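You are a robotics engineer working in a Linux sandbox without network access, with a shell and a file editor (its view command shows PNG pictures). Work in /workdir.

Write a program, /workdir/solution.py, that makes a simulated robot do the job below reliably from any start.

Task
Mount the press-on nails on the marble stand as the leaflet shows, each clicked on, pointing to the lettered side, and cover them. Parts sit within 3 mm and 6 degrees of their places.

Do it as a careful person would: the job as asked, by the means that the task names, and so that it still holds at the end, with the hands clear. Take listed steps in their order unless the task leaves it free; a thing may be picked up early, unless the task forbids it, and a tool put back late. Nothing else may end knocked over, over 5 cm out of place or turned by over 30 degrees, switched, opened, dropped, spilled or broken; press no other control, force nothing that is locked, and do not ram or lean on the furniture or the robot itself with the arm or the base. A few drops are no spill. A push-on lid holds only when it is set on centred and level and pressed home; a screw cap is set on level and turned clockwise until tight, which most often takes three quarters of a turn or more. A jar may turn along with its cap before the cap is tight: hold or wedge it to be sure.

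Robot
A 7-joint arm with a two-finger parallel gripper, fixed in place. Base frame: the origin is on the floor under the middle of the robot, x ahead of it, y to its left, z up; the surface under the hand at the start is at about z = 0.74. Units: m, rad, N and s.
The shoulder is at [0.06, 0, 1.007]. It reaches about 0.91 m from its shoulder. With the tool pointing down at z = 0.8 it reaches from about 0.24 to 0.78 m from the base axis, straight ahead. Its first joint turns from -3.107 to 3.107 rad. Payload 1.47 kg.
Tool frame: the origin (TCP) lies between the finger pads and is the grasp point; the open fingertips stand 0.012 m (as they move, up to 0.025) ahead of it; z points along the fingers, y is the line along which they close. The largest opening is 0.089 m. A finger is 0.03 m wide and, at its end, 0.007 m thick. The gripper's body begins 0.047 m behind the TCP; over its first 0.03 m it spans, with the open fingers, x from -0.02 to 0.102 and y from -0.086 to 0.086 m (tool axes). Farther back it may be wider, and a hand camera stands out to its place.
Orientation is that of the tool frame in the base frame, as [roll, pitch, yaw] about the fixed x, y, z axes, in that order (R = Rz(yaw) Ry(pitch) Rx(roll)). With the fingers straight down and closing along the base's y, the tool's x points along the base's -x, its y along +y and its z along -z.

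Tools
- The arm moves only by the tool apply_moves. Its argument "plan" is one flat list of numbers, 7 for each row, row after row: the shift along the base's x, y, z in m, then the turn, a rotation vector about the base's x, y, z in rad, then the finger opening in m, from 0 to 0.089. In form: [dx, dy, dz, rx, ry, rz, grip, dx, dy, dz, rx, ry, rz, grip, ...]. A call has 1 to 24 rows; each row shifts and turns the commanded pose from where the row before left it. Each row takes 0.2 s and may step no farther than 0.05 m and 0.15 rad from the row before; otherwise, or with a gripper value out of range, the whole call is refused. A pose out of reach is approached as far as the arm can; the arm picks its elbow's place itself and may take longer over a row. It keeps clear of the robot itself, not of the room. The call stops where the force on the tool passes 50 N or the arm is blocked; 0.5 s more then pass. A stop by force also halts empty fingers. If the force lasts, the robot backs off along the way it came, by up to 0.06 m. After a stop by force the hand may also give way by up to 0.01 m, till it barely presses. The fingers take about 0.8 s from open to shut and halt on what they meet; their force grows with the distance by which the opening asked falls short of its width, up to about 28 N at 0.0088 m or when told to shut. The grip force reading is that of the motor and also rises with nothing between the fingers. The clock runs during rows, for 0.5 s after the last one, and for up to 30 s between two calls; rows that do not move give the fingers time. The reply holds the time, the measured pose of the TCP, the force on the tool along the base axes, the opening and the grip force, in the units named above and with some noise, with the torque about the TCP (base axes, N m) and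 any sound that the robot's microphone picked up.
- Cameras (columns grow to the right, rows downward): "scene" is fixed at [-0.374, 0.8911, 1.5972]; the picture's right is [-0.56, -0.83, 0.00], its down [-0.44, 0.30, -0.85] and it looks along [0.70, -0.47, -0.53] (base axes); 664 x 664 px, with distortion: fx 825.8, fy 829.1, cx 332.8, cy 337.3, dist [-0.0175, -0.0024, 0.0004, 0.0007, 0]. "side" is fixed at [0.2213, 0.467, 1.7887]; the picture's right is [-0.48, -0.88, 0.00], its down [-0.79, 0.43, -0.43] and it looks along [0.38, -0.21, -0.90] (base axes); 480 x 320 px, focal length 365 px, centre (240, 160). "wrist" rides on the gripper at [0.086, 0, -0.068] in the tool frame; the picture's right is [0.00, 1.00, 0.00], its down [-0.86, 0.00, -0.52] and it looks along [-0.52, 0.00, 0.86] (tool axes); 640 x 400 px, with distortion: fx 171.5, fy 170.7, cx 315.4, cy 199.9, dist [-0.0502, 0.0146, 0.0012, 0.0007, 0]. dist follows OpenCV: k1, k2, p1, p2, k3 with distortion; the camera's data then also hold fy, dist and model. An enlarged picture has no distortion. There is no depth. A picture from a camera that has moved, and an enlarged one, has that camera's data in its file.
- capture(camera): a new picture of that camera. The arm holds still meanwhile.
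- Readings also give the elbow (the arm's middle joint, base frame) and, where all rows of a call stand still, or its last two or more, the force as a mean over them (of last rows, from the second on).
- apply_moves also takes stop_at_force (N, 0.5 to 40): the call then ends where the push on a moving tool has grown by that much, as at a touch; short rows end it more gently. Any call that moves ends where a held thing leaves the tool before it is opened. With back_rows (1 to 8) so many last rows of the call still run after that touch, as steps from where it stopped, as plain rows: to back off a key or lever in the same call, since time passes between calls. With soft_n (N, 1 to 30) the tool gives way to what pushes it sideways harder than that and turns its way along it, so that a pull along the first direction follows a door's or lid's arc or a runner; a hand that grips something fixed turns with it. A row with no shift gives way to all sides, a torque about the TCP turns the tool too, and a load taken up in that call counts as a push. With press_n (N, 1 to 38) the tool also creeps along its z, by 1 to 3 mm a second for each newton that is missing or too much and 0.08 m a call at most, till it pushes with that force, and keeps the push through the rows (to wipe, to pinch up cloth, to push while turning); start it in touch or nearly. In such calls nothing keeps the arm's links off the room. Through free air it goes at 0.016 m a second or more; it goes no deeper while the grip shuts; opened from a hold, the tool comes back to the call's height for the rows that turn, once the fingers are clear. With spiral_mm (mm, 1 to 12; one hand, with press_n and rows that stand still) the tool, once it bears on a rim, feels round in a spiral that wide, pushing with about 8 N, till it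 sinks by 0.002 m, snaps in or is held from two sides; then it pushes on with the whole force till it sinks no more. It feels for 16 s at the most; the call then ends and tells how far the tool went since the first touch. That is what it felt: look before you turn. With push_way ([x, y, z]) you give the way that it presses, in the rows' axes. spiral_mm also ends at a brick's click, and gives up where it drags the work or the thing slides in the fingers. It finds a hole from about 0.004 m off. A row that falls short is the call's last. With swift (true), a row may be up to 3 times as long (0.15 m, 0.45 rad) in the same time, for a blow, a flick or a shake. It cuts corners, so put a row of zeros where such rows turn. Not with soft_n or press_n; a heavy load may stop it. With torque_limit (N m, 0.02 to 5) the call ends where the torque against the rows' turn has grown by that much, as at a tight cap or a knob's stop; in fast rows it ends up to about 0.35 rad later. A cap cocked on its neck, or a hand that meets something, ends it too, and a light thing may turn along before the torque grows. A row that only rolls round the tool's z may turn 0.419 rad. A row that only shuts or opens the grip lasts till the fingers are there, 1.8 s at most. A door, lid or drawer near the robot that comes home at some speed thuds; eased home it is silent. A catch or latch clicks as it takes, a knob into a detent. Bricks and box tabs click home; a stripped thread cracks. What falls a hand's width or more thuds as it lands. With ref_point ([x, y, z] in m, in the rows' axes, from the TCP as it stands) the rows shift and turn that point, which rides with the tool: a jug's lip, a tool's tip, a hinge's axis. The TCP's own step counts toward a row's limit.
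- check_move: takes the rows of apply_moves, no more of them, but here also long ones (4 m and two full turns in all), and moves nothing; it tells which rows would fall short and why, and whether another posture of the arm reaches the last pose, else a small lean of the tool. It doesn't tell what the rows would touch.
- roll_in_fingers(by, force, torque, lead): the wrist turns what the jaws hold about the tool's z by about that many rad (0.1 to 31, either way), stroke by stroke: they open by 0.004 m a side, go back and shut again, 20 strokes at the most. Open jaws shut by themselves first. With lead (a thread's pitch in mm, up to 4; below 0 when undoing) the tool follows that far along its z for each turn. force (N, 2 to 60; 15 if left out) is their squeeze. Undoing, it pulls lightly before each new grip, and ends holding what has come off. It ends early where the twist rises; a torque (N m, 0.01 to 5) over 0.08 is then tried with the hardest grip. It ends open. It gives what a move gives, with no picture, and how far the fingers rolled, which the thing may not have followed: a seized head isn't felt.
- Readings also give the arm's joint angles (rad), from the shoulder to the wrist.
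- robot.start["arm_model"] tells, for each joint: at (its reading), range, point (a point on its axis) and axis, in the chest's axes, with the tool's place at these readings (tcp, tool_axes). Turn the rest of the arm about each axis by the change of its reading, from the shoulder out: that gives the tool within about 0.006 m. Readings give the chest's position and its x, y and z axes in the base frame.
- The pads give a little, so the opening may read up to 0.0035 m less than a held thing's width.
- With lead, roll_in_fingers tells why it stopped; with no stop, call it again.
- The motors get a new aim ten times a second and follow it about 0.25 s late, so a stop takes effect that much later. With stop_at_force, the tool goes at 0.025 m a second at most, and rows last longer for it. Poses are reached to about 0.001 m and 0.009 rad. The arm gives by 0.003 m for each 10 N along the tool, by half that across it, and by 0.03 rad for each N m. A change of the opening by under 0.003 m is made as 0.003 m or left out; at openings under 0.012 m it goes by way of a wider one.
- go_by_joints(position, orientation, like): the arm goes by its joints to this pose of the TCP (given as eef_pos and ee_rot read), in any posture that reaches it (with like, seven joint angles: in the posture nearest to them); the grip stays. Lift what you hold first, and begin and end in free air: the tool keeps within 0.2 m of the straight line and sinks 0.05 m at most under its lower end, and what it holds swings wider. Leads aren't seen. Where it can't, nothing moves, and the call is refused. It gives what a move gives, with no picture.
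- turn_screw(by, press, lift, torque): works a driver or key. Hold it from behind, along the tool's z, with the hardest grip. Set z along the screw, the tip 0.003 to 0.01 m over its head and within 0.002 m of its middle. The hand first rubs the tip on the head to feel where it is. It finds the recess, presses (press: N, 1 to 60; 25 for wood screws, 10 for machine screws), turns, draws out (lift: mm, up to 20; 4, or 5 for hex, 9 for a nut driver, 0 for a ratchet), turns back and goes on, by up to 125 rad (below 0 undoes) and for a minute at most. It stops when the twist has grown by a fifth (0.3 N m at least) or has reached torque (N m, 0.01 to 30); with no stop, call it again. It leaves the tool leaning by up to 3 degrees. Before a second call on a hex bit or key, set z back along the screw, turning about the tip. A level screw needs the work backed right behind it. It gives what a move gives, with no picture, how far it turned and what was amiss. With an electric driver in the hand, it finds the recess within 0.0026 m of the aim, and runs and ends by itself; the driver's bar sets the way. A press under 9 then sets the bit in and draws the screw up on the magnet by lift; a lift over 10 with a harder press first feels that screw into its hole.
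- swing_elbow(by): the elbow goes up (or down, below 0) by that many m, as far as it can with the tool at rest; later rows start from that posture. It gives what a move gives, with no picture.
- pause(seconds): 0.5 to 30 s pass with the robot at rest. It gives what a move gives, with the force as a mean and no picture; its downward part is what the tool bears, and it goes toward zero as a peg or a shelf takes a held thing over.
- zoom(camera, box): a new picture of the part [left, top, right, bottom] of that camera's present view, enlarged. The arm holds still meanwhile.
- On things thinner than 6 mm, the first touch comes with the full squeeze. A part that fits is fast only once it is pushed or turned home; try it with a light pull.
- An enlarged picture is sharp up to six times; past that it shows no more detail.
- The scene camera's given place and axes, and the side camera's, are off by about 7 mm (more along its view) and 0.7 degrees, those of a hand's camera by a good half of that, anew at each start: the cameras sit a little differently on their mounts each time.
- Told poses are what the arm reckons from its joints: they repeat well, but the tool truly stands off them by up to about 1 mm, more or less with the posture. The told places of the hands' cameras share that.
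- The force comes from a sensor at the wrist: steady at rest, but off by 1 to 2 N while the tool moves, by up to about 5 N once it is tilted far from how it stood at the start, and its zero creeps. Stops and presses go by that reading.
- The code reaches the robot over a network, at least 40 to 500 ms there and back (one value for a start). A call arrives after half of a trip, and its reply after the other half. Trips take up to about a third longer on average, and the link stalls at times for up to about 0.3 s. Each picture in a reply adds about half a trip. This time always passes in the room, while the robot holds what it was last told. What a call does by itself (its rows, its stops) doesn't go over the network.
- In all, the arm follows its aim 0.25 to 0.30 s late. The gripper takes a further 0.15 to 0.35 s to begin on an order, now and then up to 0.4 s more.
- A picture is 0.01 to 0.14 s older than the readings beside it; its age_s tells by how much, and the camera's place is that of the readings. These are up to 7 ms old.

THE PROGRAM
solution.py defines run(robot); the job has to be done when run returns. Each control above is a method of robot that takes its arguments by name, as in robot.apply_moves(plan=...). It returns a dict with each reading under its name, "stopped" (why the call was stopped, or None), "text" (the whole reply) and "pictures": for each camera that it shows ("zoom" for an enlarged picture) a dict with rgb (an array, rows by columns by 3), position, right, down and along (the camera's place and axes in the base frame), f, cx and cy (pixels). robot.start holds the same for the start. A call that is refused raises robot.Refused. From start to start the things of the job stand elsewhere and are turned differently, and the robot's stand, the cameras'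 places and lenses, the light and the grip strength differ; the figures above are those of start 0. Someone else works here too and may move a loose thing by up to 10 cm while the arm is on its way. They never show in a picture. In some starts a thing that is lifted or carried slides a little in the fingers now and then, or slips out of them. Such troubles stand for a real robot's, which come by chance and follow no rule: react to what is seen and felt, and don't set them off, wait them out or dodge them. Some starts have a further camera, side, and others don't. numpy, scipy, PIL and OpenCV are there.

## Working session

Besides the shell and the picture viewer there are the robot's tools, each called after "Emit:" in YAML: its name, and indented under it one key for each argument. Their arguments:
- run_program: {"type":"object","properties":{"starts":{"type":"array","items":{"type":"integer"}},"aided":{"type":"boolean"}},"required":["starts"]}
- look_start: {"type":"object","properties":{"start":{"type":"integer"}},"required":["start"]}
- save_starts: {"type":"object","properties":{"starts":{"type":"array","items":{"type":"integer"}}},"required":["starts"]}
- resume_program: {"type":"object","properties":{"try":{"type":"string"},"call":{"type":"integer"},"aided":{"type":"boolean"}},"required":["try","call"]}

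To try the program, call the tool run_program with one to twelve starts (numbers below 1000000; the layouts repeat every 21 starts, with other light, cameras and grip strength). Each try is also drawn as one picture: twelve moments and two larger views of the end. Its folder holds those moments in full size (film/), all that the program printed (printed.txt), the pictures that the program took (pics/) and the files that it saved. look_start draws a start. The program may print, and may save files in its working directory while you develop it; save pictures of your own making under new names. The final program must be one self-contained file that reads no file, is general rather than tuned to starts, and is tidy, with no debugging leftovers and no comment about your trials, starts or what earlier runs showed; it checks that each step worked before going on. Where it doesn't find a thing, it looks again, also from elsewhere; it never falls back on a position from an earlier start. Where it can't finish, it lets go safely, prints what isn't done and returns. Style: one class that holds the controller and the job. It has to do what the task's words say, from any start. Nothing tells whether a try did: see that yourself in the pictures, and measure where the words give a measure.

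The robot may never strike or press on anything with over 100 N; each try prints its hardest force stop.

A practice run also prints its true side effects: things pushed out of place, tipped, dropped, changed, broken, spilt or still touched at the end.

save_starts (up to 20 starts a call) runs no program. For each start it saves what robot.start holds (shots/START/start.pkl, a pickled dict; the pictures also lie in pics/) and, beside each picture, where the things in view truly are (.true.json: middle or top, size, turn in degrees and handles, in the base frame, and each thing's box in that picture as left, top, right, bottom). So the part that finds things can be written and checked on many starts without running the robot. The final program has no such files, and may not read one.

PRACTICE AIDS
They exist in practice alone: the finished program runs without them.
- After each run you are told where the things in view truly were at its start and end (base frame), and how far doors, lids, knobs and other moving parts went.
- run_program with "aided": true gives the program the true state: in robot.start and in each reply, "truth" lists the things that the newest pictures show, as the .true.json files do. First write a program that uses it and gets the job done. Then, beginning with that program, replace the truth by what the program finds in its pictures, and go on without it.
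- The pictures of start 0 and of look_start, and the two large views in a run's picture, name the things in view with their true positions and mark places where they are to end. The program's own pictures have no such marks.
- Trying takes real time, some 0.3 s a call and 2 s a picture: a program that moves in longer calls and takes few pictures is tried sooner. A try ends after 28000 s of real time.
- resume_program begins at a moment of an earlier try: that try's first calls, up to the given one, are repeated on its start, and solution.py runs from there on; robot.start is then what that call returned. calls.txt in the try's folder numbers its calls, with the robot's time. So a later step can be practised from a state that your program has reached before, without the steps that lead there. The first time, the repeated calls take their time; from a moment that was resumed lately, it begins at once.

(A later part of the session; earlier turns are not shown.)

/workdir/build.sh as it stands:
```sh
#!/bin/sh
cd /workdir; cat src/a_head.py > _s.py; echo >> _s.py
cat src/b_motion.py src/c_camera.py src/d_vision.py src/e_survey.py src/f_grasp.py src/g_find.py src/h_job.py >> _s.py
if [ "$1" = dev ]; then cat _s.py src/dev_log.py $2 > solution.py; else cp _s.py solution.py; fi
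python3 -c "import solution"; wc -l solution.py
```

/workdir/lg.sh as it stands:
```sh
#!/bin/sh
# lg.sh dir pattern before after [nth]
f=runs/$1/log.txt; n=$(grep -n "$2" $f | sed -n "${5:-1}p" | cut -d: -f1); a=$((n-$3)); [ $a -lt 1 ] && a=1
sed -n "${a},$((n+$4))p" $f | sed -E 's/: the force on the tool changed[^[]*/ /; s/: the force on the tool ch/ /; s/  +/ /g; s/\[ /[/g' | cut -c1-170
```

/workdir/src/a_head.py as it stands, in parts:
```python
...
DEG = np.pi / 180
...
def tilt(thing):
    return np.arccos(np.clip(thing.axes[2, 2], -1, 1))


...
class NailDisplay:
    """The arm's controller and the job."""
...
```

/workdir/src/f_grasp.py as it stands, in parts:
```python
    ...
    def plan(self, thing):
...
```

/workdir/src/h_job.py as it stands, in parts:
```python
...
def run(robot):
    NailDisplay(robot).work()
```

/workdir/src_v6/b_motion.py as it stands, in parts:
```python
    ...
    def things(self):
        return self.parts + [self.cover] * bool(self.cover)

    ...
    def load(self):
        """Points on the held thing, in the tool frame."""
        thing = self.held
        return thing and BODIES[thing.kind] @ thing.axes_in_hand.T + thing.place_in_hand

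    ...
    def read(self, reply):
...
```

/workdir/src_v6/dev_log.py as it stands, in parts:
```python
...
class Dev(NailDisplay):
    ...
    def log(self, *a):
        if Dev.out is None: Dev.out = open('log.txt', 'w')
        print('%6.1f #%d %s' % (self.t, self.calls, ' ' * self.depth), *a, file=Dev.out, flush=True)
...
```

View /workdir/m.png

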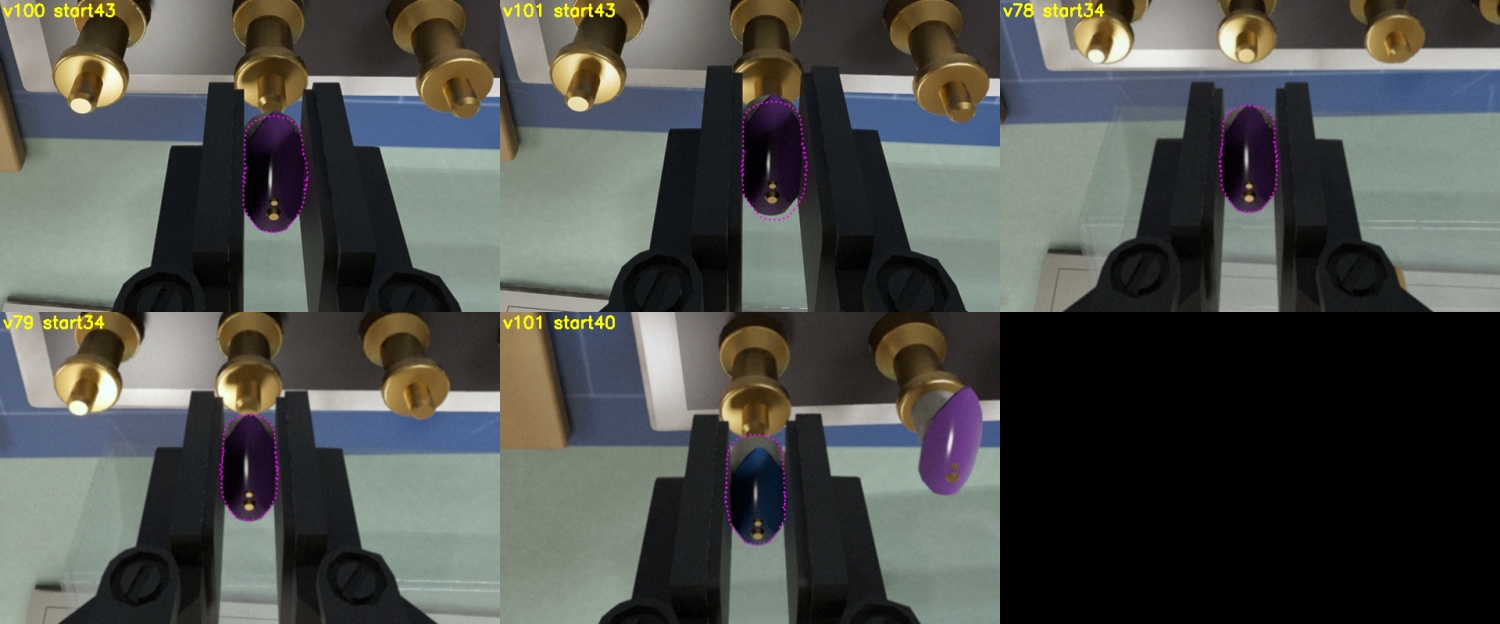

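```bash
cd /workdir; cat > k5.py <<'E'
from u7 import *
import re,glob,sys,importlib
from multiprocessing import Pool
subprocess.run('cd /workdir/src_v6; (cat a_head.py; echo; cat b_motion.py c_camera.py d_vision.py e_survey.py f_grasp.py g_find.py h_job.py) > ../_old.py',shell=True)
import _old
def one(run):
    L=open('runs/'+run+'/log.txt').read(); j=None; out=[]
    for kind,p,n in re.findall(r' pick <(\w+) \[([^\]]*)\][^\n]*\n(?:[^\n]*(?:reach|!)[^\n]*\n)*[^\n]*recognise \[v(\d+)\]',L):
        j,v=load(run,int(n),j); p=np.array(p.split(),float)/1e3
        t=min([t for t in j.things() if t.kind==kind],key=lambda t:np.linalg.norm(t.place-p))
        if t.seat is not None: continue
        if kind in('holder','cover') and tilt(t)<.05 and np.random.rand()<.7: continue
        j.haze=0; res=[]
        for f in (_old.NailDisplay.clear_grasps,NailDisplay.clear_grasps):
            j.clear_grasps=lambda a,b: f(j,a,b); j.chance=np.random.default_rng(0)
            g=j.plan(t); res.append(None if g is None else (round(g.cost,1),g.put if g.put is None else round(g.put/DEG),round(g.width*1e3)))
        out.append((run,n,kind,(t.place*1e3).round(),round(tilt(t)/DEG),*res))
    return out
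if __name__=='__main__':
    R=sum(Pool(2).map(one,sorted(d[5:] for d in glob.glob('runs/02[34]_*'))),[])
    print(len(R))
    for r in R:
        if r[-1]!=r[-2]: print(*r)
E
time python3 k5.py
```

```text
339
023_start26 91 purple [ 541. -246.  748.] 0 (np.float64(0.5), None, 13) (np.float64(0.4), -2, 30)
024_start37 260 holder [565. 337. 746.] 0 (np.float64(0.8), None, 20) None
024_start37 264 holder [540. 325. 748.] 0 (np.float64(1.0), None, 20) (np.float64(0.7), 2, 20)
024_start40 108 blue [ 531. -119.  781.] 136 (np.float64(12.4), -30, 26) None
real	5m7.061s
user	9m59.911s
sys	0m2.426s
```

```bash
cd /workdir; ./build.sh dev
```

```text
1904 solution.py
```

Emit:
run_program:
  starts: [36,37,40,44,46,47,48,49,50,51,52,53]
  aided: true

```text
start 36: the program ran to its end; ended at 1525 s after 1289 calls; force stops 0; side effects: none; picture: runs/025_start36/film.png
truly, at the start (base frame, m): marble nail stand middle [0.54, 0.019, 0.753], turned -91.0 degrees; nail tip holder middle [0.38, 0.286, 0.763], turned -110.0 degrees; nail tip holder middle [0.679, 0.194, 0.763], turned -123.0 degrees; nail tip holder middle [0.561, 0.303, 0.771], turned -89.0 degrees; nail tip holder middle [0.661, 0.434, 0.763], turned -147.0 degrees; nail tip holder middle [0.545, 0.39, 0.771], turned 88.0 degrees; clear dust cover middle [0.642, 0.01, 0.782], turned -99.0 degrees; red press-on nail middle [0.663, -0.531, 0.748], turned -89.0 degrees; pink press-on nail middle [0.616, -0.207, 0.748], turned 28.0 degrees; white press-on nail middle [0.701, -0.284, 0.748], turned -82.0 degrees; purple press-on nail middle [0.538, -0.295, 0.756], turned -90.0 degrees; blue press-on nail middle [0.551, -0.141, 0.747], turned 122.0 degrees; tip holder board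 middle [0.571, 0.303, 0.744], turned -89.0 degrees
truly, at the end (base frame, m): marble nail stand middle [0.54, 0.019, 0.753], turned -91.0 degrees; nail tip holder middle [0.539, -0.069, 0.783], turned 175.0 degrees; nail tip holder middle [0.541, 0.062, 0.783], turned 162.0 degrees; nail tip holder middle [0.54, -0.025, 0.783], turned -133.0 degrees; nail tip holder middle [0.541, 0.106, 0.783], turned 1.0 degrees; nail tip holder middle [0.539, 0.019, 0.783], turned 42.0 degrees; clear dust cover middle [0.54, 0.018, 0.802], turned -91.0 degrees; red press-on nail middle [0.538, 0.106, 0.807], turned -90.0 degrees; pink press-on nail middle [0.538, 0.062, 0.807], turned -91.0 degrees; white press-on nail middle [0.537, 0.019, 0.807], turned -90.0 degrees; purple press-on nail middle [0.537, -0.025, 0.807], turned -91.0 degrees; blue press-on nail middle [0.537, -0.069, 0.807], turned -89.0 degrees; nail display leaflet middle [0.835, 0.006, 0.873], turned -99.0 degrees; tip holder board middle [0.571, 0.303, 0.744], turned -89.0 degrees; nail tip board middle [0.55, -0.295, 0.747], turned -90.0 degrees
truly, parts that move: noodle press thickness dial turns from 0 (shut) to 100 (open) degrees: 0 at the start, 0 to 0 on the way, 0 at the end; noodle press roller turns from 0 (shut) to 360 (open) degrees: -0 at the start, -0 to -0 on the way, -0 at the end
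Setback: not found: holder, red, pink, white, purple, blue, cover.
The nails are mounted and covered.
t 1524 calls 1280 pics 173 cpu 81

start 37: the program ran to its end; ended at 1170 s after 991 calls; force stops 0; side effects: none; picture: runs/025_start37/film.png
truly, at the start (base frame, m): marble nail stand middle [0.544, 0.009, 0.753], turned -89.0 degrees; nail tip holder middle [0.485, 0.174, 0.763], turned -84.0 degrees; nail tip holder middle [0.711, 0.286, 0.763], turned 73.0 degrees; nail tip holder middle [0.563, 0.309, 0.771], turned -91.0 degrees; nail tip holder middle [0.374, 0.35, 0.763], turned -20.0 degrees; nail tip holder middle [0.676, 0.236, 0.763], turned -85.0 degrees; clear dust cover middle [0.654, 0.007, 0.782], turned -95.0 degrees; red press-on nail middle [0.66, -0.3, 0.748], turned -105.0 degrees; pink press-on nail middle [0.45, 0.048, 0.748], turned 117.0 degrees; white press-on nail middle [0.752, -0.288, 0.748], turned 159.0 degrees; purple press-on nail middle [0.538, -0.295, 0.756], turned -90.0 degrees; blue press-on nail middle [0.384, -0.06, 0.746], turned 158.0 degrees; tip holder board middle [0.573, 0.309, 0.744], turned -91.0 degrees
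truly, at the end (base frame, m): marble nail stand middle [0.544, 0.009, 0.753], turned -89.0 degrees; nail tip holder middle [0.545, -0.079, 0.783], turned -158.0 degrees; nail tip holder middle [0.541, 0.097, 0.783], turned 32.0 degrees; nail tip holder middle [0.544, 0.009, 0.783], turned -136.0 degrees; nail tip holder middle [0.544, -0.035, 0.783], turned -78.0 degrees; nail tip holder middle [0.543, 0.053, 0.783], turned -111.0 degrees; clear dust cover middle [0.545, 0.009, 0.802], turned -89.0 degrees; red press-on nail middle [0.539, 0.097, 0.807], turned -89.0 degrees; pink press-on nail middle [0.541, 0.053, 0.807], turned -90.0 degrees; white press-on nail middle [0.541, 0.009, 0.807], turned -88.0 degrees; purple press-on nail middle [0.542, -0.035, 0.807], turned -90.0 degrees; blue press-on nail middle [0.543, -0.079, 0.807], turned -89.0 degrees; nail display leaflet middle [0.84, -0.028, 0.873], turned -96.0 degrees; tip holder board middle [0.573, 0.309, 0.744], turned -91.0 degrees; nail tip board middle [0.55, -0.295, 0.747], turned -90.0 degrees
truly, parts that move: noodle press thickness dial turns from 0 (shut) to 100 (open) degrees: 0 at the start, 0 to 0 on the way, 0 at the end
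The nails are mounted and covered.
t 1170 calls 987 pics 127 cpu 56

start 40: the program ran to its end; ended at 1481 s after 1195 calls; force stops 0; side effects: none; picture: runs/025_start40/film.png
truly, at the start (base frame, m): marble nail stand middle [0.53, -0.047, 0.753], turned -87.0 degrees; nail tip holder middle [0.687, 0.265, 0.763], turned -22.0 degrees; nail tip holder middle [0.648, 0.186, 0.763], turned -117.0 degrees; nail tip holder middle [0.54, 0.255, 0.771], turned -90.0 degrees; nail tip holder middle [0.591, 0.366, 0.771], turned -96.0 degrees; nail tip holder middle [0.361, 0.181, 0.763], turned -12.0 degrees; clear dust cover middle [0.651, -0.054, 0.782], turned -84.0 degrees; red press-on nail middle [0.774, -0.328, 0.748], turned 104.0 degrees; pink press-on nail middle [0.594, -0.329, 0.754], turned 79.0 degrees; white press-on nail middle [0.687, -0.29, 0.748], turned 179.0 degrees; purple press-on nail middle [0.538, -0.345, 0.756], turned -90.0 degrees; blue press-on nail middle [0.429, -0.094, 0.746], turned 84.0 degrees
truly, at the end (base frame, m): marble nail stand middle [0.53, -0.047, 0.753], turned -87.0 degrees; nail tip holder middle [0.526, 0.04, 0.783], turned -63.0 degrees; nail tip holder middle [0.53, -0.048, 0.783], turned -143.0 degrees; nail tip holder middle [0.533, -0.091, 0.783], turned -135.0 degrees; nail tip holder middle [0.529, -0.003, 0.783], turned -140.0 degrees; nail tip holder middle [0.534, -0.135, 0.783], turned -38.0 degrees; clear dust cover middle [0.531, -0.048, 0.802], turned -88.0 degrees; red press-on nail middle [0.523, 0.04, 0.807], turned -88.0 degrees; pink press-on nail middle [0.526, -0.003, 0.807], turned -87.0 degrees; white press-on nail middle [0.528, -0.048, 0.807], turned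 -87.0 degrees; purple press-on nail middle [0.53, -0.091, 0.807], turned -88.0 degrees; blue press-on nail middle [0.532, -0.135, 0.807], turned -90.0 degrees; nail display leaflet middle [0.836, -0.018, 0.873], turned -81.0 degrees; nail tip board middle [0.55, -0.345, 0.747], turned -90.0 degrees; tip holder board middle [0.55, 0.255, 0.744], turned -90.0 degrees
truly, parts that move: noodle press thickness dial turns from 0 (shut) to 100 (open) degrees: 0 at the start, 0 to 0 on the way, 0 at the end
Setback: the white nail is no longer where it was.
Setback: the pink nail slipped out of the fingers.
The nails are mounted and covered.
t 1480 calls 1191 pics 148 cpu 70

start 44: the program ran to its end; ended at 1847 s after 1232 calls; force stops 0; side effects: none; picture: runs/025_start44/film.png
truly, at the start (base frame, m): marble nail stand middle [0.535, -0.011, 0.753], turned -86.0 degrees; nail tip holder middle [0.543, 0.24, 0.771], turned 101.0 degrees; nail tip holder middle [0.653, 0.208, 0.763], turned 3.0 degrees; nail tip holder middle [0.519, 0.283, 0.771], turned -90.0 degrees; nail tip holder middle [0.745, 0.258, 0.763], turned 96.0 degrees; nail tip holder middle [0.62, 0.435, 0.763], turned -67.0 degrees; clear dust cover middle [0.642, -0.001, 0.782], turned -92.0 degrees; red press-on nail middle [0.767, -0.256, 0.748], turned 135.0 degrees; pink press-on nail middle [0.454, -0.118, 0.748], turned -8.0 degrees; white press-on nail middle [0.576, -0.413, 0.756], turned -144.0 degrees; purple press-on nail middle [0.545, -0.295, 0.756], turned -92.0 degrees; blue press-on nail middle [0.533, -0.227, 0.754], turned -140.0 degrees; nail tip board middle [0.557, -0.295, 0.747], turned -92.0 degrees; nail display leaflet middle [0.813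, 0.002, 0.873], turned -82.0 degrees
truly, at the end (base frame, m): marble nail stand middle [0.535, -0.011, 0.753], turned -85.0 degrees; nail tip holder middle [0.527, 0.076, 0.783], turned 17.0 degrees; nail tip holder middle [0.531, 0.033, 0.783], turned -55.0 degrees; nail tip holder middle [0.543, -0.099, 0.783], turned -159.0 degrees; nail tip holder middle [0.535, -0.011, 0.783], turned -32.0 degrees; nail tip holder middle [0.539, -0.056, 0.783], turned -49.0 degrees; clear dust cover middle [0.535, -0.01, 0.802], turned -86.0 degrees; red press-on nail middle [0.524, 0.076, 0.807], turned -85.0 degrees; pink press-on nail middle [0.528, 0.033, 0.807], turned -85.0 degrees; white press-on nail middle [0.533, -0.011, 0.807], turned -85.0 degrees; purple press-on nail middle [0.537, -0.056, 0.807], turned -85.0 degrees; blue press-on nail middle [0.54, -0.1, 0.807], turned -84.0 degrees; nail display leaflet middle [0.813, 0.002, 0.873], turned -82.0 degrees; nail tip board middle [0.557, -0.295, 0.747], turned -92.0 degrees; tip holder board middle [0.529, 0.283, 0.744], turned -90.0 degrees
truly, parts that move: noodle press thickness dial turns from 0 (shut) to 100 (open) degrees: 0 at the start, 0 to 0 on the way, 0 at the end
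Setback: the holder slipped out of the fingers.
The nails are mounted and covered.
t 1847 calls 1225 pics 146 cpu 76

start 46: the program ran to its end; ended at 1269 s after 1078 calls; force stops 0; side effects: none; picture: runs/025_start46/film.png
truly, at the start (base frame, m): marble nail stand middle [0.593, 0.047, 0.753], turned -92.0 degrees; nail tip holder middle [0.622, 0.287, 0.771], turned 62.0 degrees; nail tip holder middle [0.448, 0.338, 0.763], turned 121.0 degrees; nail tip holder middle [0.585, 0.387, 0.771], turned -89.0 degrees; nail tip holder middle [0.698, 0.238, 0.763], turned -168.0 degrees; nail tip holder middle [0.779, 0.431, 0.763], turned 124.0 degrees; clear dust cover middle [0.708, 0.062, 0.782], turned -84.0 degrees; red press-on nail middle [0.741, -0.183, 0.748], turned 33.0 degrees; pink press-on nail middle [0.377, -0.142, 0.748], turned 150.0 degrees; white press-on nail middle [0.689, -0.344, 0.748], turned 142.0 degrees; purple press-on nail middle [0.586, -0.244, 0.756], turned -90.0 degrees; blue press-on nail middle [0.509, -0.029, 0.746], turned -34.0 degrees; nail tip board middle [0.598, -0.244, 0.747], turned -90.0 degrees
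truly, at the end (base frame, m): marble nail stand middle [0.593, 0.047, 0.753], turned -92.0 degrees; nail tip holder middle [0.592, 0.004, 0.783], turned 75.0 degrees; nail tip holder middle [0.59, -0.041, 0.783], turned 126.0 degrees; nail tip holder middle [0.593, 0.047, 0.783], turned -96.0 degrees; nail tip holder middle [0.595, 0.09, 0.783], turned -125.0 degrees; nail tip holder middle [0.596, 0.134, 0.783], turned -41.0 degrees; clear dust cover middle [0.593, 0.047, 0.802], turned -92.0 degrees; red press-on nail middle [0.594, 0.135, 0.807], turned -92.0 degrees; pink press-on nail middle [0.593, 0.09, 0.807], turned -90.0 degrees; white press-on nail middle [0.591, 0.047, 0.807], turned -91.0 degrees; purple press-on nail middle [0.59, 0.004, 0.807], turned -92.0 degrees; blue press-on nail middle [0.588, -0.041, 0.807], turned -91.0 degrees; nail display leaflet middle [0.883, 0.017, 0.873], turned -90.0 degrees; nail tip board middle [0.598, -0.244, 0.747], turned -90.0 degrees; tip holder board middle [0.595, 0.387, 0.744], turned -89.0 degrees
The nails are mounted and covered.
t 1269 calls 1071 pics 134 cpu 58

start 47: the program ran to its end; ended at 1620 s after 1210 calls; force stops 0; side effects: none; picture: runs/025_start47/film.png
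truly, at the start (base frame, m): marble nail stand middle [0.532, 0.048, 0.753], turned -89.0 degrees; nail tip holder middle [0.692, 0.312, 0.763], turned -61.0 degrees; nail tip holder middle [0.365, 0.298, 0.763], turned -172.0 degrees; nail tip holder middle [0.54, 0.355, 0.771], turned -90.0 degrees; nail tip holder middle [0.452, 0.37, 0.763], turned 173.0 degrees; nail tip holder middle [0.678, 0.453, 0.763], turned -114.0 degrees; clear dust cover middle [0.65, 0.056, 0.782], turned -90.0 degrees; red press-on nail middle [0.745, -0.234, 0.748], turned 156.0 degrees; pink press-on nail middle [0.418, -0.085, 0.748], turned 179.0 degrees; white press-on nail middle [0.631, -0.177, 0.748], turned 146.0 degrees; purple press-on nail middle [0.538, -0.245, 0.756], turned -90.0 degrees; blue press-on nail middle [0.58, -0.164, 0.754], turned 110.0 degrees; tip holder board middle [0.55, 0.355, 0.744], turned -90.0 degrees; nail display leaflet middle [0.799, 0.052, 0.873], turned -89.0 degrees
truly, at the end (base frame, m): marble nail stand middle [0.532, 0.048, 0.753], turned -89.0 degrees; nail tip holder middle [0.531, 0.092, 0.783], turned -136.0 degrees; nail tip holder middle [0.534, -0.041, 0.783], turned -141.0 degrees; nail tip holder middle [0.532, 0.048, 0.783], turned -134.0 degrees; nail tip holder middle [0.534, 0.004, 0.783], turned 127.0 degrees; nail tip holder middle [0.531, 0.136, 0.783], turned 149.0 degrees; clear dust cover middle [0.533, 0.048, 0.802], turned -89.0 degrees; red press-on nail middle [0.528, 0.136, 0.807], turned -90.0 degrees; pink press-on nail middle [0.529, 0.092, 0.807], turned -89.0 degrees; white press-on nail middle [0.53, 0.048, 0.807], turned -89.0 degrees; purple press-on nail middle [0.531, 0.004, 0.807], turned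 -89.0 degrees; blue press-on nail middle [0.532, -0.041, 0.807], turned -89.0 degrees; nail display leaflet middle [0.799, 0.052, 0.873], turned -89.0 degrees; nail tip board middle [0.55, -0.245, 0.747], turned -90.0 degrees; tip holder board middle [0.55, 0.355, 0.744], turned -90.0 degrees
truly, parts that move: noodle press thickness dial turns from 0 (shut) to 100 (open) degrees: 0 at the start, 0 to 0 on the way, 0 at the end
Setback: the cover does not go in.
The nails are mounted and covered.
t 1620 calls 1198 pics 164 cpu 66

start 48: the program ran to its end; ended at 1777 s after 1070 calls; force stops 0; side effects: none; picture: runs/025_start48/film.png
truly, at the start (base frame, m): marble nail stand middle [0.598, -0.001, 0.753], turned -91.0 degrees; nail tip holder middle [0.632, 0.393, 0.771], turned -155.0 degrees; nail tip holder middle [0.596, 0.258, 0.771], turned 2.0 degrees; nail tip holder middle [0.588, 0.305, 0.771], turned -92.0 degrees; nail tip holder middle [0.704, 0.227, 0.763], turned -109.0 degrees; nail tip holder middle [0.52, 0.142, 0.75], turned -31.0 degrees; clear dust cover middle [0.688, 0.02, 0.782], turned -88.0 degrees; red press-on nail middle [0.687, -0.316, 0.748], turned 125.0 degrees; pink press-on nail middle [0.478, -0.282, 0.748], turned 16.0 degrees; white press-on nail middle [0.641, -0.396, 0.756], turned -119.0 degrees; purple press-on nail middle [0.588, -0.295, 0.756], turned -90.0 degrees; blue press-on nail middle [0.642, -0.262, 0.755], turned -71.0 degrees
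truly, at the end (base frame, m): marble nail stand middle [0.598, -0.001, 0.753], turned -91.0 degrees; nail tip holder middle [0.598, 0.043, 0.783], turned 145.0 degrees; nail tip holder middle [0.598, -0.089, 0.783], turned 14.0 degrees; nail tip holder middle [0.598, -0.045, 0.783], turned -170.0 degrees; nail tip holder middle [0.598, 0.0, 0.783], turned -169.0 degrees; nail tip holder middle [0.6, 0.087, 0.783], turned -105.0 degrees; clear dust cover middle [0.599, 0.0, 0.802], turned -91.0 degrees; red press-on nail middle [0.597, 0.087, 0.807], turned -91.0 degrees; pink press-on nail middle [0.596, 0.043, 0.807], turned -90.0 degrees; white press-on nail middle [0.596, 0.0, 0.807], turned -90.0 degrees; purple press-on nail middle [0.595, -0.045, 0.807], turned -91.0 degrees; blue press-on nail middle [0.596, -0.089, 0.807], turned -91.0 degrees; nail display leaflet middle [0.857, -0.012, 0.873], turned -88.0 degrees; nail tip board middle [0.6, -0.295, 0.747], turned -90.0 degrees; tip holder board middle [0.598, 0.305, 0.744], turned -92.0 degrees
The nails are mounted and covered.
t 1777 calls 1058 pics 134 cpu 65

start 49: the program ran to its end; ended at 2396 s after 2000 calls; force stops 0; side effects: none; picture: runs/025_start49/film.png
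truly, at the start (base frame, m): marble nail stand middle [0.538, 0.142, 0.753], turned -96.0 degrees; nail tip holder middle [0.552, 0.556, 0.771], turned 85.0 degrees; nail tip holder middle [0.786, 0.409, 0.763], turned -114.0 degrees; nail tip holder middle [0.527, 0.478, 0.771], turned -82.0 degrees; nail tip holder middle [0.65, 0.363, 0.763], turned 42.0 degrees; nail tip holder middle [0.454, 0.474, 0.749], turned -81.0 degrees; clear dust cover middle [0.648, 0.176, 0.782], turned -93.0 degrees; red press-on nail middle [0.64, -0.221, 0.748], turned 2.0 degrees; pink press-on nail middle [0.58, -0.056, 0.754], turned -134.0 degrees; white press-on nail middle [0.634, -0.328, 0.748], turned -44.0 degrees; purple press-on nail middle [0.538, -0.145, 0.756], turned -90.0 degrees; blue press-on nail middle [0.623, -0.188, 0.746], turned -112.0 degrees; nail tip board middle [0.55, -0.145, 0.747], turned -90.0 degrees
truly, at the end (base frame, m): marble nail stand middle [0.538, 0.142, 0.753], turned -96.0 degrees; nail tip holder middle [0.539, 0.142, 0.783], turned 67.0 degrees; nail tip holder middle [0.542, 0.186, 0.783], turned 34.0 degrees; nail tip holder middle [0.53, 0.055, 0.783], turned -70.0 degrees; nail tip holder middle [0.534, 0.099, 0.783], turned 52.0 degrees; nail tip holder middle [0.548, 0.23, 0.783], turned 94.0 degrees; clear dust cover middle [0.539, 0.143, 0.802], turned -96.0 degrees; red press-on nail middle [0.546, 0.23, 0.807], turned -96.0 degrees; pink press-on nail middle [0.54, 0.186, 0.807], turned -94.0 degrees; white press-on nail middle [0.536, 0.143, 0.807], turned -96.0 degrees; purple press-on nail middle [0.532, 0.099, 0.807], turned -95.0 degrees; blue press-on nail middle [0.528, 0.055, 0.807], turned -96.0 degrees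; nail display leaflet middle [0.834, 0.12, 0.873], turned -99.0 degrees; nail tip board middle [0.55, -0.145, 0.747], turned -90.0 degrees; tip holder board middle [0.537, 0.479, 0.744], turned -82.0 degrees
Setback: the holder slipped out of the fingers.
Setback: not found: holder.
Setback: the stand is no longer where it was.
Setback: the stand is no longer where it was.
Setback: the purple nail slipped out of the fingers.
Setback: the stand is no longer where it was.
Setback: the pink nail slipped out of the fingers.
Setback: the purple nail was in the way of the fingers.
Setback: the pink nail was not gripped well.
Setback: the purple nail was in the way of the fingers.
Setback: the purple nail was in the way of the fingers.
Setback: the purple nail was in the way of the fingers.
Setback: the purple nail was in the way of the fingers.
The nails are mounted and covered.
t 2396 calls 1983 pics 255 cpu 183

start 50: the program ran to its end; ended at 1431 s after 1131 calls; force stops 0; side effects: none; picture: runs/025_start50/film.png
truly, at the start (base frame, m): marble nail stand middle [0.611, 0.047, 0.753], turned -85.0 degrees; nail tip holder middle [0.778, 0.35, 0.763], turned 48.0 degrees; nail tip holder middle [0.791, 0.434, 0.763], turned -126.0 degrees; nail tip holder middle [0.64, 0.355, 0.771], turned -90.0 degrees; nail tip holder middle [0.563, 0.233, 0.749], turned -91.0 degrees; nail tip holder middle [0.489, 0.358, 0.763], turned -116.0 degrees; clear dust cover middle [0.749, 0.068, 0.782], turned -103.0 degrees; red press-on nail middle [0.751, -0.26, 0.748], turned -149.0 degrees; pink press-on nail middle [0.631, -0.167, 0.754], turned -13.0 degrees; white press-on nail middle [0.753, -0.177, 0.748], turned 88.0 degrees; purple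 press-on nail middle [0.638, -0.245, 0.756], turned -90.0 degrees; blue press-on nail middle [0.679, -0.158, 0.754], turned -52.0 degrees; tip holder board middle [0.65, 0.355, 0.744], turned -90.0 degrees
truly, at the end (base frame, m): marble nail stand middle [0.611, 0.047, 0.753], turned -85.0 degrees; nail tip holder middle [0.611, 0.048, 0.783], turned -99.0 degrees; nail tip holder middle [0.608, 0.092, 0.783], turned 38.0 degrees; nail tip holder middle [0.615, 0.004, 0.783], turned -161.0 degrees; nail tip holder middle [0.604, 0.135, 0.783], turned -83.0 degrees; nail tip holder middle [0.619, -0.04, 0.783], turned -109.0 degrees; clear dust cover middle [0.612, 0.047, 0.802], turned -85.0 degrees; red press-on nail middle [0.601, 0.134, 0.807], turned -86.0 degrees; pink press-on nail middle [0.606, 0.092, 0.807], turned -87.0 degrees; white press-on nail middle [0.609, 0.047, 0.807], turned -84.0 degrees; purple press-on nail middle [0.613, 0.003, 0.807], turned -85.0 degrees; blue press-on nail middle [0.616, -0.04, 0.807], turned -88.0 degrees; nail display leaflet middle [0.937, 0.033, 0.873], turned -87.0 degrees; nail tip board middle [0.65, -0.245, 0.747], turned -90.0 degrees; tip holder board middle [0.65, 0.355, 0.744], turned -90.0 degrees
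truly, parts that move: noodle press thickness dial turns from 0 (shut) to 100 (open) degrees: 0 at the start, 0 to 0 on the way, 0 at the end
The nails are mounted and covered.
t 1431 calls 1116 pics 138 cpu 69

start 51: the program ran to its end; ended at 1427 s after 1061 calls; force stops 0; side effects: none; picture: runs/025_start51/film.png
truly, at the start (base frame, m): marble nail stand middle [0.54, -0.095, 0.753], turned -90.0 degrees; nail tip holder middle [0.63, 0.416, 0.763], turned 97.0 degrees; nail tip holder middle [0.543, 0.465, 0.763], turned 126.0 degrees; nail tip holder middle [0.526, 0.197, 0.771], turned -84.0 degrees; nail tip holder middle [0.724, 0.19, 0.763], turned 170.0 degrees; nail tip holder middle [0.589, 0.113, 0.771], turned -29.0 degrees; clear dust cover middle [0.629, -0.086, 0.782], turned -90.0 degrees; red press-on nail middle [0.693, -0.564, 0.748], turned -178.0 degrees; pink press-on nail middle [0.447, -0.043, 0.748], turned -72.0 degrees; white press-on nail middle [0.695, -0.387, 0.748], turned 119.0 degrees; purple press-on nail middle [0.538, -0.395, 0.756], turned -90.0 degrees; blue press-on nail middle [0.473, -0.368, 0.746], turned 100.0 degrees; nail tip board middle [0.55, -0.395, 0.747], turned -90.0 degrees; nail display leaflet middle [0.803, -0.113, 0.873], turned -96.0 degrees
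truly, at the end (base frame, m): marble nail stand middle [0.54, -0.095, 0.753], turned -90.0 degrees; nail tip holder middle [0.541, -0.006, 0.783], turned 36.0 degrees; nail tip holder middle [0.54, -0.095, 0.783], turned 53.0 degrees; nail tip holder middle [0.54, -0.183, 0.783], turned -144.0 degrees; nail tip holder middle [0.541, -0.051, 0.783], turned 124.0 degrees; nail tip holder middle [0.541, -0.139, 0.783], turned -59.0 degrees; clear dust cover middle [0.541, -0.096, 0.802], turned -90.0 degrees; red press-on nail middle [0.538, -0.006, 0.807], turned -90.0 degrees; pink press-on nail middle [0.538, -0.051, 0.807], turned -91.0 degrees; white press-on nail middle [0.538, -0.095, 0.807], turned -90.0 degrees; purple press-on nail middle [0.538, -0.139, 0.807], turned -90.0 degrees; blue press-on nail middle [0.538, -0.183, 0.807], turned -91.0 degrees; nail display leaflet middle [0.803, -0.113, 0.873], turned -96.0 degrees; tip holder board middle [0.536, 0.198, 0.744], turned -84.0 degrees; nail tip board middle [0.55, -0.395, 0.747], turned -90.0 degrees
truly, parts that move: noodle press thickness dial turns from 0 (shut) to 100 (open) degrees: 0 at the start, 0 to 0 on the way, 0 at the end
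The nails are mounted and covered.
t 1426 calls 1058 pics 130 cpu 64

start 52: the program ran to its end; ended at 1138 s after 990 calls; force stops 0; side effects: none; picture: runs/025_start52/film.png
truly, at the start (base frame, m): marble nail stand middle [0.538, 0.166, 0.753], turned -84.0 degrees; nail tip holder middle [0.57, 0.502, 0.771], turned 84.0 degrees; nail tip holder middle [0.65, 0.351, 0.763], turned 28.0 degrees; nail tip holder middle [0.537, 0.454, 0.771], turned -87.0 degrees; nail tip holder middle [0.636, 0.423, 0.763], turned -169.0 degrees; nail tip holder middle [0.522, 0.41, 0.771], turned -167.0 degrees; clear dust cover middle [0.65, 0.157, 0.782], turned -93.0 degrees; red press-on nail middle [0.676, -0.144, 0.748], turned 13.0 degrees; pink press-on nail middle [0.441, -0.175, 0.748], turned -43.0 degrees; white press-on nail middle [0.74, -0.335, 0.748], turned -138.0 degrees; purple press-on nail middle [0.555, -0.139, 0.756], turned -90.0 degrees; blue press-on nail middle [0.465, -0.145, 0.746], turned 144.0 degrees; nail tip board middle [0.567, -0.139, 0.747], turned -90.0 degrees; nail display leaflet middle [0.829, 0.136, 0.873], turned -81.0 degrees
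truly, at the end (base frame, m): marble nail stand middle [0.538, 0.166, 0.753], turned -84.0 degrees; nail tip holder middle [0.534, 0.21, 0.783], turned 89.0 degrees; nail tip holder middle [0.538, 0.165, 0.783], turned 37.0 degrees; nail tip holder middle [0.543, 0.123, 0.783], turned -78.0 degrees; nail tip holder middle [0.529, 0.254, 0.783], turned -163.0 degrees; nail tip holder middle [0.548, 0.079, 0.783], turned -176.0 degrees; clear dust cover middle [0.539, 0.166, 0.802], turned -84.0 degrees; red press-on nail middle [0.527, 0.254, 0.807], turned -84.0 degrees; pink press-on nail middle [0.532, 0.21, 0.807], turned -84.0 degrees; white press-on nail middle [0.535, 0.165, 0.807], turned -83.0 degrees; purple press-on nail middle [0.541, 0.122, 0.807], turned -84.0 degrees; blue press-on nail middle [0.546, 0.078, 0.807], turned -83.0 degrees; nail display leaflet middle [0.829, 0.136, 0.873], turned -81.0 degrees; tip holder board middle [0.547, 0.454, 0.744], turned -87.0 degrees; nail tip board middle [0.567, -0.139, 0.747], turned -90.0 degrees
The nails are mounted and covered.
t 1138 calls 987 pics 128 cpu 54

start 53: the program ran to its end; ended at 1489 s after 1165 calls; force stops 0; side effects: none; picture: runs/025_start53/film.png
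truly, at the start (base frame, m): marble nail stand middle [0.527, 0.055, 0.753], turned -84.0 degrees; nail tip holder middle [0.748, 0.484, 0.763], turned 82.0 degrees; nail tip holder middle [0.449, 0.359, 0.763], turned -137.0 degrees; nail tip holder middle [0.575, 0.34, 0.771], turned -87.0 degrees; nail tip holder middle [0.734, 0.274, 0.763], turned 99.0 degrees; nail tip holder middle [0.585, 0.565, 0.763], turned -79.0 degrees; clear dust cover middle [0.629, 0.067, 0.782], turned -89.0 degrees; red press-on nail middle [0.67, -0.376, 0.748], turned -102.0 degrees; pink press-on nail middle [0.579, -0.087, 0.748], turned 81.0 degrees; white press-on nail middle [0.622, -0.308, 0.748], turned 170.0 degrees; purple press-on nail middle [0.538, -0.245, 0.756], turned -90.0 degrees; blue press-on nail middle [0.616, -0.249, 0.746], turned -159.0 degrees; nail tip board middle [0.55, -0.245, 0.747], turned -90.0 degrees
truly, at the end (base frame, m): marble nail stand middle [0.527, 0.055, 0.753], turned -84.0 degrees; nail tip holder middle [0.518, 0.143, 0.783], turned -93.0 degrees; nail tip holder middle [0.536, -0.033, 0.783], turned 138.0 degrees; nail tip holder middle [0.532, 0.012, 0.783], turned -126.0 degrees; nail tip holder middle [0.527, 0.055, 0.783], turned 142.0 degrees; nail tip holder middle [0.522, 0.099, 0.783], turned 132.0 degrees; clear dust cover middle [0.527, 0.055, 0.802], turned -84.0 degrees; red press-on nail middle [0.516, 0.143, 0.807], turned -85.0 degrees; pink press-on nail middle [0.519, 0.098, 0.807], turned -84.0 degrees; white press-on nail middle [0.524, 0.054, 0.807], turned -84.0 degrees; purple press-on nail middle [0.529, 0.012, 0.807], turned -84.0 degrees; blue press-on nail middle [0.534, -0.033, 0.807], turned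 -81.0 degrees; nail display leaflet middle [0.789, 0.026, 0.873], turned -90.0 degrees; tip holder board middle [0.585, 0.341, 0.744], turned -87.0 degrees; nail tip board middle [0.55, -0.245, 0.747], turned -90.0 degrees
The nails are mounted and covered.
t 1489 calls 1164 pics 141 cpu 73
```

```bash
cd /workdir; ./lg.sh 025_start36 "not found" 32 22 | grep -v "^$"; echo; ./lg.sh 025_start47 "does not go in" 52 14 | grep -v -E "reach|hold|line_up|-> "
```

```text
 91.8 #79 fit stand [v9 v10 v11 ..] s0.98 d [-0.51 -0.18 0. ] [0. 0. 0.06] mount [-0.46 -3.74 -2.43 -0.04 -0.01 0.56]
 91.8 #79 fit board [v1 v2 v3 ..] s0.72 d [1. 1.6 0. ] [0. 0. -1.]
 91.8 #79 fit board [v1 v2 v3 ..] s0.79 d [0.64 0.22 0. ] [0. 0. -1.87]
 91.8 #79 fit leaflet [v1 v2 v3 ..] s0.85 d [-1.93 -2.83 0. ] [0. 0. 0.41]
 91.8 #79 inspect [cover] [640.5 11.6 815. ]
 98.8 #83 inspect [cover] [619.1 158.7 815. ]
 103.9 #89 recognise [v18 v19] <cover [670.7 196.6 678.2] rpy[2.7 2.5 8.8] s0.35> d [10.45 7.07 -26.56] 
 103.9 #89 recognise [v18 v19] <cover [663.3 179.6 683.3] rpy[10.9 -0.9 146.7] s0.48> d [8.14 4.36 -22.7 ] 
 110.3 #95 recognise [v20 v21] <cover [686.8 191. 694.6] rpy[-1.7 -5.8 -6. ] s0.48> d [0.44 1.26 4.94] 
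 110.3 #95 recognise [v20 v21] <cover [688.5 177.6 696. ] rpy[12.2 7.6 176.2] s0.46> d [0.87 1.25 4.48] 
 116.7 #101 recognise [v22 v23] <cover [686.8 183.3 674.4] rpy[-8.1 -5.5 -10.4] s0.36> d [-0.16 0.99 -12.22] 
 116.7 #101 recognise [v22 v23] <cover [686.6 186.6 680.5] rpy[4.6 -0.3 -152.8] s0.43> d [2.37 -1.86 -5.3 ] 
 116.7 #101 inspect [cover] [649.3 188.4 815. ]
 119.8 #104 inspect [cover] [365.8 273.6 815. ]
 122.6 #106 REFUSED go_by_joints it found no way there; nothing [-1.18 -0.77 1.56 2.13 0.81 1.13 0.09] [-0.78 -0.76 1.37 2.33 0.82 1.14 0.11] [0.46 0.25 0.89] [0.37 0.27 
 125.7 #109 inspect [cover] [633.1 387.4 815. ]
 134.2 #117 recognise [v26 v27] <cover [658.3 436.8 678.1] rpy[5.3 -2.5 8.1] s0.33> d [5.3 7.22 -21.18] 
 134.2 #117 recognise [v26 v27] <cover [651.9 418.8 682.6] rpy[6.9 -1.6 177.3] s0.34> d [3.8 5.57 -16.89] 
 147.4 #126 recognise [v28 v29] <cover [655.5 437.7 675.4] rpy[2.5 -0.2 14.8] s0.33> d [-0.81 -1.06 -11.39] 
 147.4 #126 recognise [v28 v29] <cover [649.5 455.8 676. ] rpy[17.1 -2.8 32.6] s0.42> d [1.65 -0.3 -14.16] 
 147.4 #126 SETBACK no clear view was found
 149.9 #128 inspect [cover] [616.5 416.1 815. ]
 154.8 #134 recognise [v30 v31] <cover [656.3 436.9 680. ] rpy[-0.2 -2.6 0.5] s0.44> d [3.69 -1.33 -16.17] 
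 154.8 #134 recognise [v30 v31] <cover [645.2 445.9 680.1] rpy[9.9 0.2 41.7] s0.39> d [4.77 -2.04 -17.19] 
 166.4 #142 recognise [v32 v33] <cover [661.5 435.8 679.2] rpy[6.1 -3.1 1.5] s0.38> d [-2.58 -5.2 -6.47] 
 166.4 #142 recognise [v32 v33] <cover [656.4 414.6 679.9] rpy[9.5 6. 143.6] s0.36> d [-2.55 -3.73 -6.7 ] 
 166.4 #142 SETBACK no clear view was found
 169.0 #144 inspect [cover] [912.6 266.6 815. ]
 181.5 #151 inspect [cover] [910.6 296.4 815. ]
 183.9 #154 inspect [cover] [907.8 359.6 815. ]
 187.3 #158 inspect [cover] [674.4 -522.4 815. ]
 197.6 #167 inspect [cover] [772.7 -548.3 815. ]
 200.9 #170 SETBACK not found: holder, red, pink, white, purple, blue, cover
 200.9 #170 let_go
 200.9 #170 search
 200.9 #170 check_seats
 229.0 #198 seats best 0.2903225806451613
 229.0 #198 survey
 265.3 #233 REFUSED go_by_joints it found no way there; nothing [-1.12 -0.71 1.1 2.04 0.6 1.53 2.6 ] [-0.69 -0.77 1.02 2.11 0.61 1.55 2.57] [0.44 0.14 1.03] [0.35 0.24 1.
 268.9 #234 REFUSED go_by_joints it found no way there; nothing [-1.13 -1.33 0.95 2.04 0.99 2.02 2.21] [-0.44 -0.72 1.11 2.04 0.61 1.54 2.59] [0.35 0.24 1.03] [0.26 0.35 
 272.0 #237 fit board [v44 v45 v46 ..] s0.72 d [1.23 -0.01 0. ] [0. 0. -1.22]
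 272.0 #237 fit board [v44 v45 v46 ..] s0.61 d [0.32 -0.6 0. ] [0. 0. -1.61]
 272.0 #237 fit leaflet [v44 v45 v46 ..] s0.74 d [-0.32 -1.22 0. ] [0. 0. 0.38]
 272.0 #237 inspect [cover] [511. -105.9 815. ]
 272.0 #237 REFUSED go_by_joints it found no way there; nothing [-1.08 -1.61 0.8 1.93 1.22 2.33 2.08] [-1.1 -1.51 0.92 2.2 1.07 2.08 2.06] [0.26 0.35 1.03] [0.32 0.23 0.9
 281.6 #243 inspect [cover] [680.1 46.1 815. ]
 289.5 #250 recognise [v54 v55] <cover [676.9 44.2 739.8] rpy[-1.3 2.7 -9.2] s0.83> d [-0.34 -0.35 1.33] 
 289.5 #250 note <cover [676.9 44.2 739.8] rpy[-1.3 2.7 -9.2] s0.83> [v54 v55]
 289.5 #251 face_cover v56 <cover [679.8 45.5 739.7] rpy[0. 0. -97.4] s0.83> w1.01 d [-0.89 0.12 0. ] [0. 0. -88.2]
 289.5 #251 -> True cpu 0.2
 289.5 #251 inspect [holder] [377.3 285.4 762. ]
 292.8 #253 REFUSED go_by_joints it found no way there; nothing [-1.31 -0.74 1.66 2.16 0.84 1.09 2.11] [-0.98 -0.73 1.62 2.29 0.88 1.04 2.19] [0.47 0.22 0.86] [0.38 0.29 
 298.6 #259 recognise [v57 v58] <holder [379.5 285.7 739.5] rpy[0. 0.2 -1.2] s0.76> d [0.19 0.07 1.34] 
 298.6 #259 note <holder [379.5 285.7 739.5] rpy[0. 0.2 -1.2] s0.76> [v57 v58]
 298.6 #259 fit holder [v57 v58] s0.79 d [-0.02 -0.01 0. ] [0. 0. -0.1]

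1436.5 #1051 refit v133 <cover [536.2 48.2 772.3] rpy[1.9 -0.2 -88.6] s0.74> d [0.68 -0.15 -0. ] [0. -2.1 0. ]
1436.5 #1051 refit v133 <cover [535.5 48.2 770.1] rpy[-0.2 -0.2 -88.6] s0.65> d [-0.01 -0.13 -2.17] [0. 0. 0.]
1436.5 #1052 face_cover v134 <cover [534.5 48.2 772.2] rpy[-0.2 -0.2 -88.9] s0.74> w0.66 d [1.1 0.02 -0. ] [-0. -0. -0.3]
1436.5 #1053 fit stand [v135] s0.57 d [0.87 -0.17 0.05] [0. 0. -1.03]
1446.6 #1060 ! None row 7: F changed by as much as was ask [541.7 48.6 861.3] [-0.1 -0.1 -2. ] w15.9
1449.6 #1062 ! None row 5: F changed by as much as was ask [541.4 48.7 861.1] [-0.5 0.1 0. ] w15.9
1450.8 #1063 feel_down 19.0 True [0.4 0.2 -2.1] [-0.4 0.1 -0.2]
1454.0 #1067 refit v136 <cover [534.5 47.5 772.1] rpy[-0.5 -0.1 -89.5] s0.76> d [-0.9 -0.28 0. ] [0. 0.4 -0. ]
1454.0 #1067 refit v136 <cover [535.4 47.5 771.7] rpy[-0.1 -0.1 -89.5] s0.71> d [-0. -0.3 -0.37] [0. 0. 0.]
1454.0 #1068 face_cover v137 <cover [534.6 47.5 772.1] rpy[-0.1 -0.1 -89.2] s0.76> w0.57 d [-0.4 -0.01 0. ] [0. 0. 0.3]
1454.0 #1069 fit stand [v138] s0.53 d [-3.17 -0.11 -0.25] [0. 0. 0.35]
1459.8 #1072 ! None row 8: F changed by as much as was ask [536.7 48. 860.2] [-0.5 0.4 0.2] w15.9
1462.7 #1074 ! None row 5: F changed by as much as was ask [536.8 48. 860.1] [-0.2 0.2 -0.3] w15.9
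1464.0 #1075 feel_down 19.0 True [0.7 0. -3.5] [-0.2 0.5 0.2]
1467.2 #1079 refit v139 <cover [535.5 48.9 772.5] rpy[2.1 0.2 -89.3] s0.69> d [1.65 -0.17 0.01] [-0. -1.6 -0. ]
1467.2 #1079 refit v139 <cover [533.9 48.9 771.9] rpy[0.5 0.2 -89.3] s0.68> d [0. -0.19 -0.6 ] [0. 0. 0.]
1467.2 #1080 face_cover v140 <cover [534.7 48.9 772.5] rpy[0.5 0.2 -88.4] s0.69> w0.85 d [1.3 0.04 0.01] [-0. -0. 0.9]
1467.2 #1081 fit stand [v141] s0.76 d [-0.94 0.38 -0.04] [0. 0. 0.71]
1477.4 #1088 ! None row 8: F changed by as much as was ask [535.2 47.3 859.8] [-0.4 0.4 0.2] w15.9
1480.4 #1090 ! None row 5: F changed by as much as was ask [534.9 47.4 859.7] [-0.4 0.7 0.4] w15.9
1481.6 #1091 feel_down 19.0 True [-0.5 -0.3 -2.8] [-0.2 0.6 -0.4]
1484.8 #1095 refit v142 <cover [534.5 48.1 772.7] rpy[3.3 0.3 -88.9] s0.68> d [2.69 -0.16 -0. ] [-0.1 -3.3 -0. ]
1484.8 #1095 refit v142 <cover [531.8 48.1 770.9] rpy[0. 0.4 -88.9] s0.77> d [-0. -0.17 -1.78] [0. 0. 0.]
1484.8 #1096 face_cover v143 <cover [531.7 48.2 772.5] rpy[0. 0.4 -89.2] s0.68> w0.65 d [1.5 0.03 0. ] [0. 0. -0.3]
1484.8 #1097 fit stand [v144] s0.46 d [0.86 0.01 -0.05] [0. 0. 0.62]
1492.9 #1102 ! None row 8: F changed by as much as was ask [536.5 49. 859.9] [-0.9 0.1 -0.1] w15.9
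1495.8 #1104 ! None row 5: F changed by as much as was ask [536.5 49. 859.9] [-0.7 0.3 -0.4] w15.9
1497.0 #1105 feel_down 19.0 True [0.2 -0.2 -2.7] [-0.7 0.3 -0.3]
1500.2 #1108 SETBACK the cover does not go in
1500.2 #1108 SETBACK the cover does not go in
1500.2 #1108 let_go
1501.6 #1109 set_aside 0 0.025
1504.6 #1111 REFUSED go_by_joints it found no way there; nothing [-1.14 -0.73 1.18 2.05 0.65 1.47 2.71] [-0.78 -0.84 1.09 2.12 0.72 1.52 2.7 ] [0.45 0.15 1.01] [0.37 0.26
1507.6 #1112 REFUSED go_by_joints it found no way there; nothing [-1.11 -1.34 1. 2.06 1.07 1.93 2.42] [-0.84 -0.91 1.37 2.34 0.95 1.25 2.6 ] [0.37 0.26 1.01] [0.37 0.26 0
1520.0 #1117 ! None row 6: F changed by as much as was ask [365.2 260. 839.8] [-0.4 0.5 -0.4] w15.9
1522.6 #1119 ! None row 3: F changed by as much as was ask [365.3 260.1 839.8] [-0.2 0.7 -0.3] w15.9
1523.8 #1120 feel_down 50.0 True [0.2 0.4 -28.4] [0.2 0.6 -0.6]
1523.8 #1120 release 0.01
1527.8 #1123 search
1532.0 #1126 REFUSED go_by_joints it found no way there; nothing [-1.04 -1.16 1.33 2.14 0.96 1.66 2.34] [-0.93 -0.78 1.39 2.09 0.57 1.5 2.27] [0.36 0.25 0.91] [0.36 0.25 
1535.1 #1129 inspect [cover] [368.3 268.8 790.1]
1535.1 #1129 REFUSED go_by_joints it found no way there; nothing [-1.04 -1.13 1.3 2.05 0.81 1.72 2.06] [-0.92 -0.94 1.38 2.21 0.83 1.41 2.13] [0.36 0.25 0.94] [0.36 0.26 
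```

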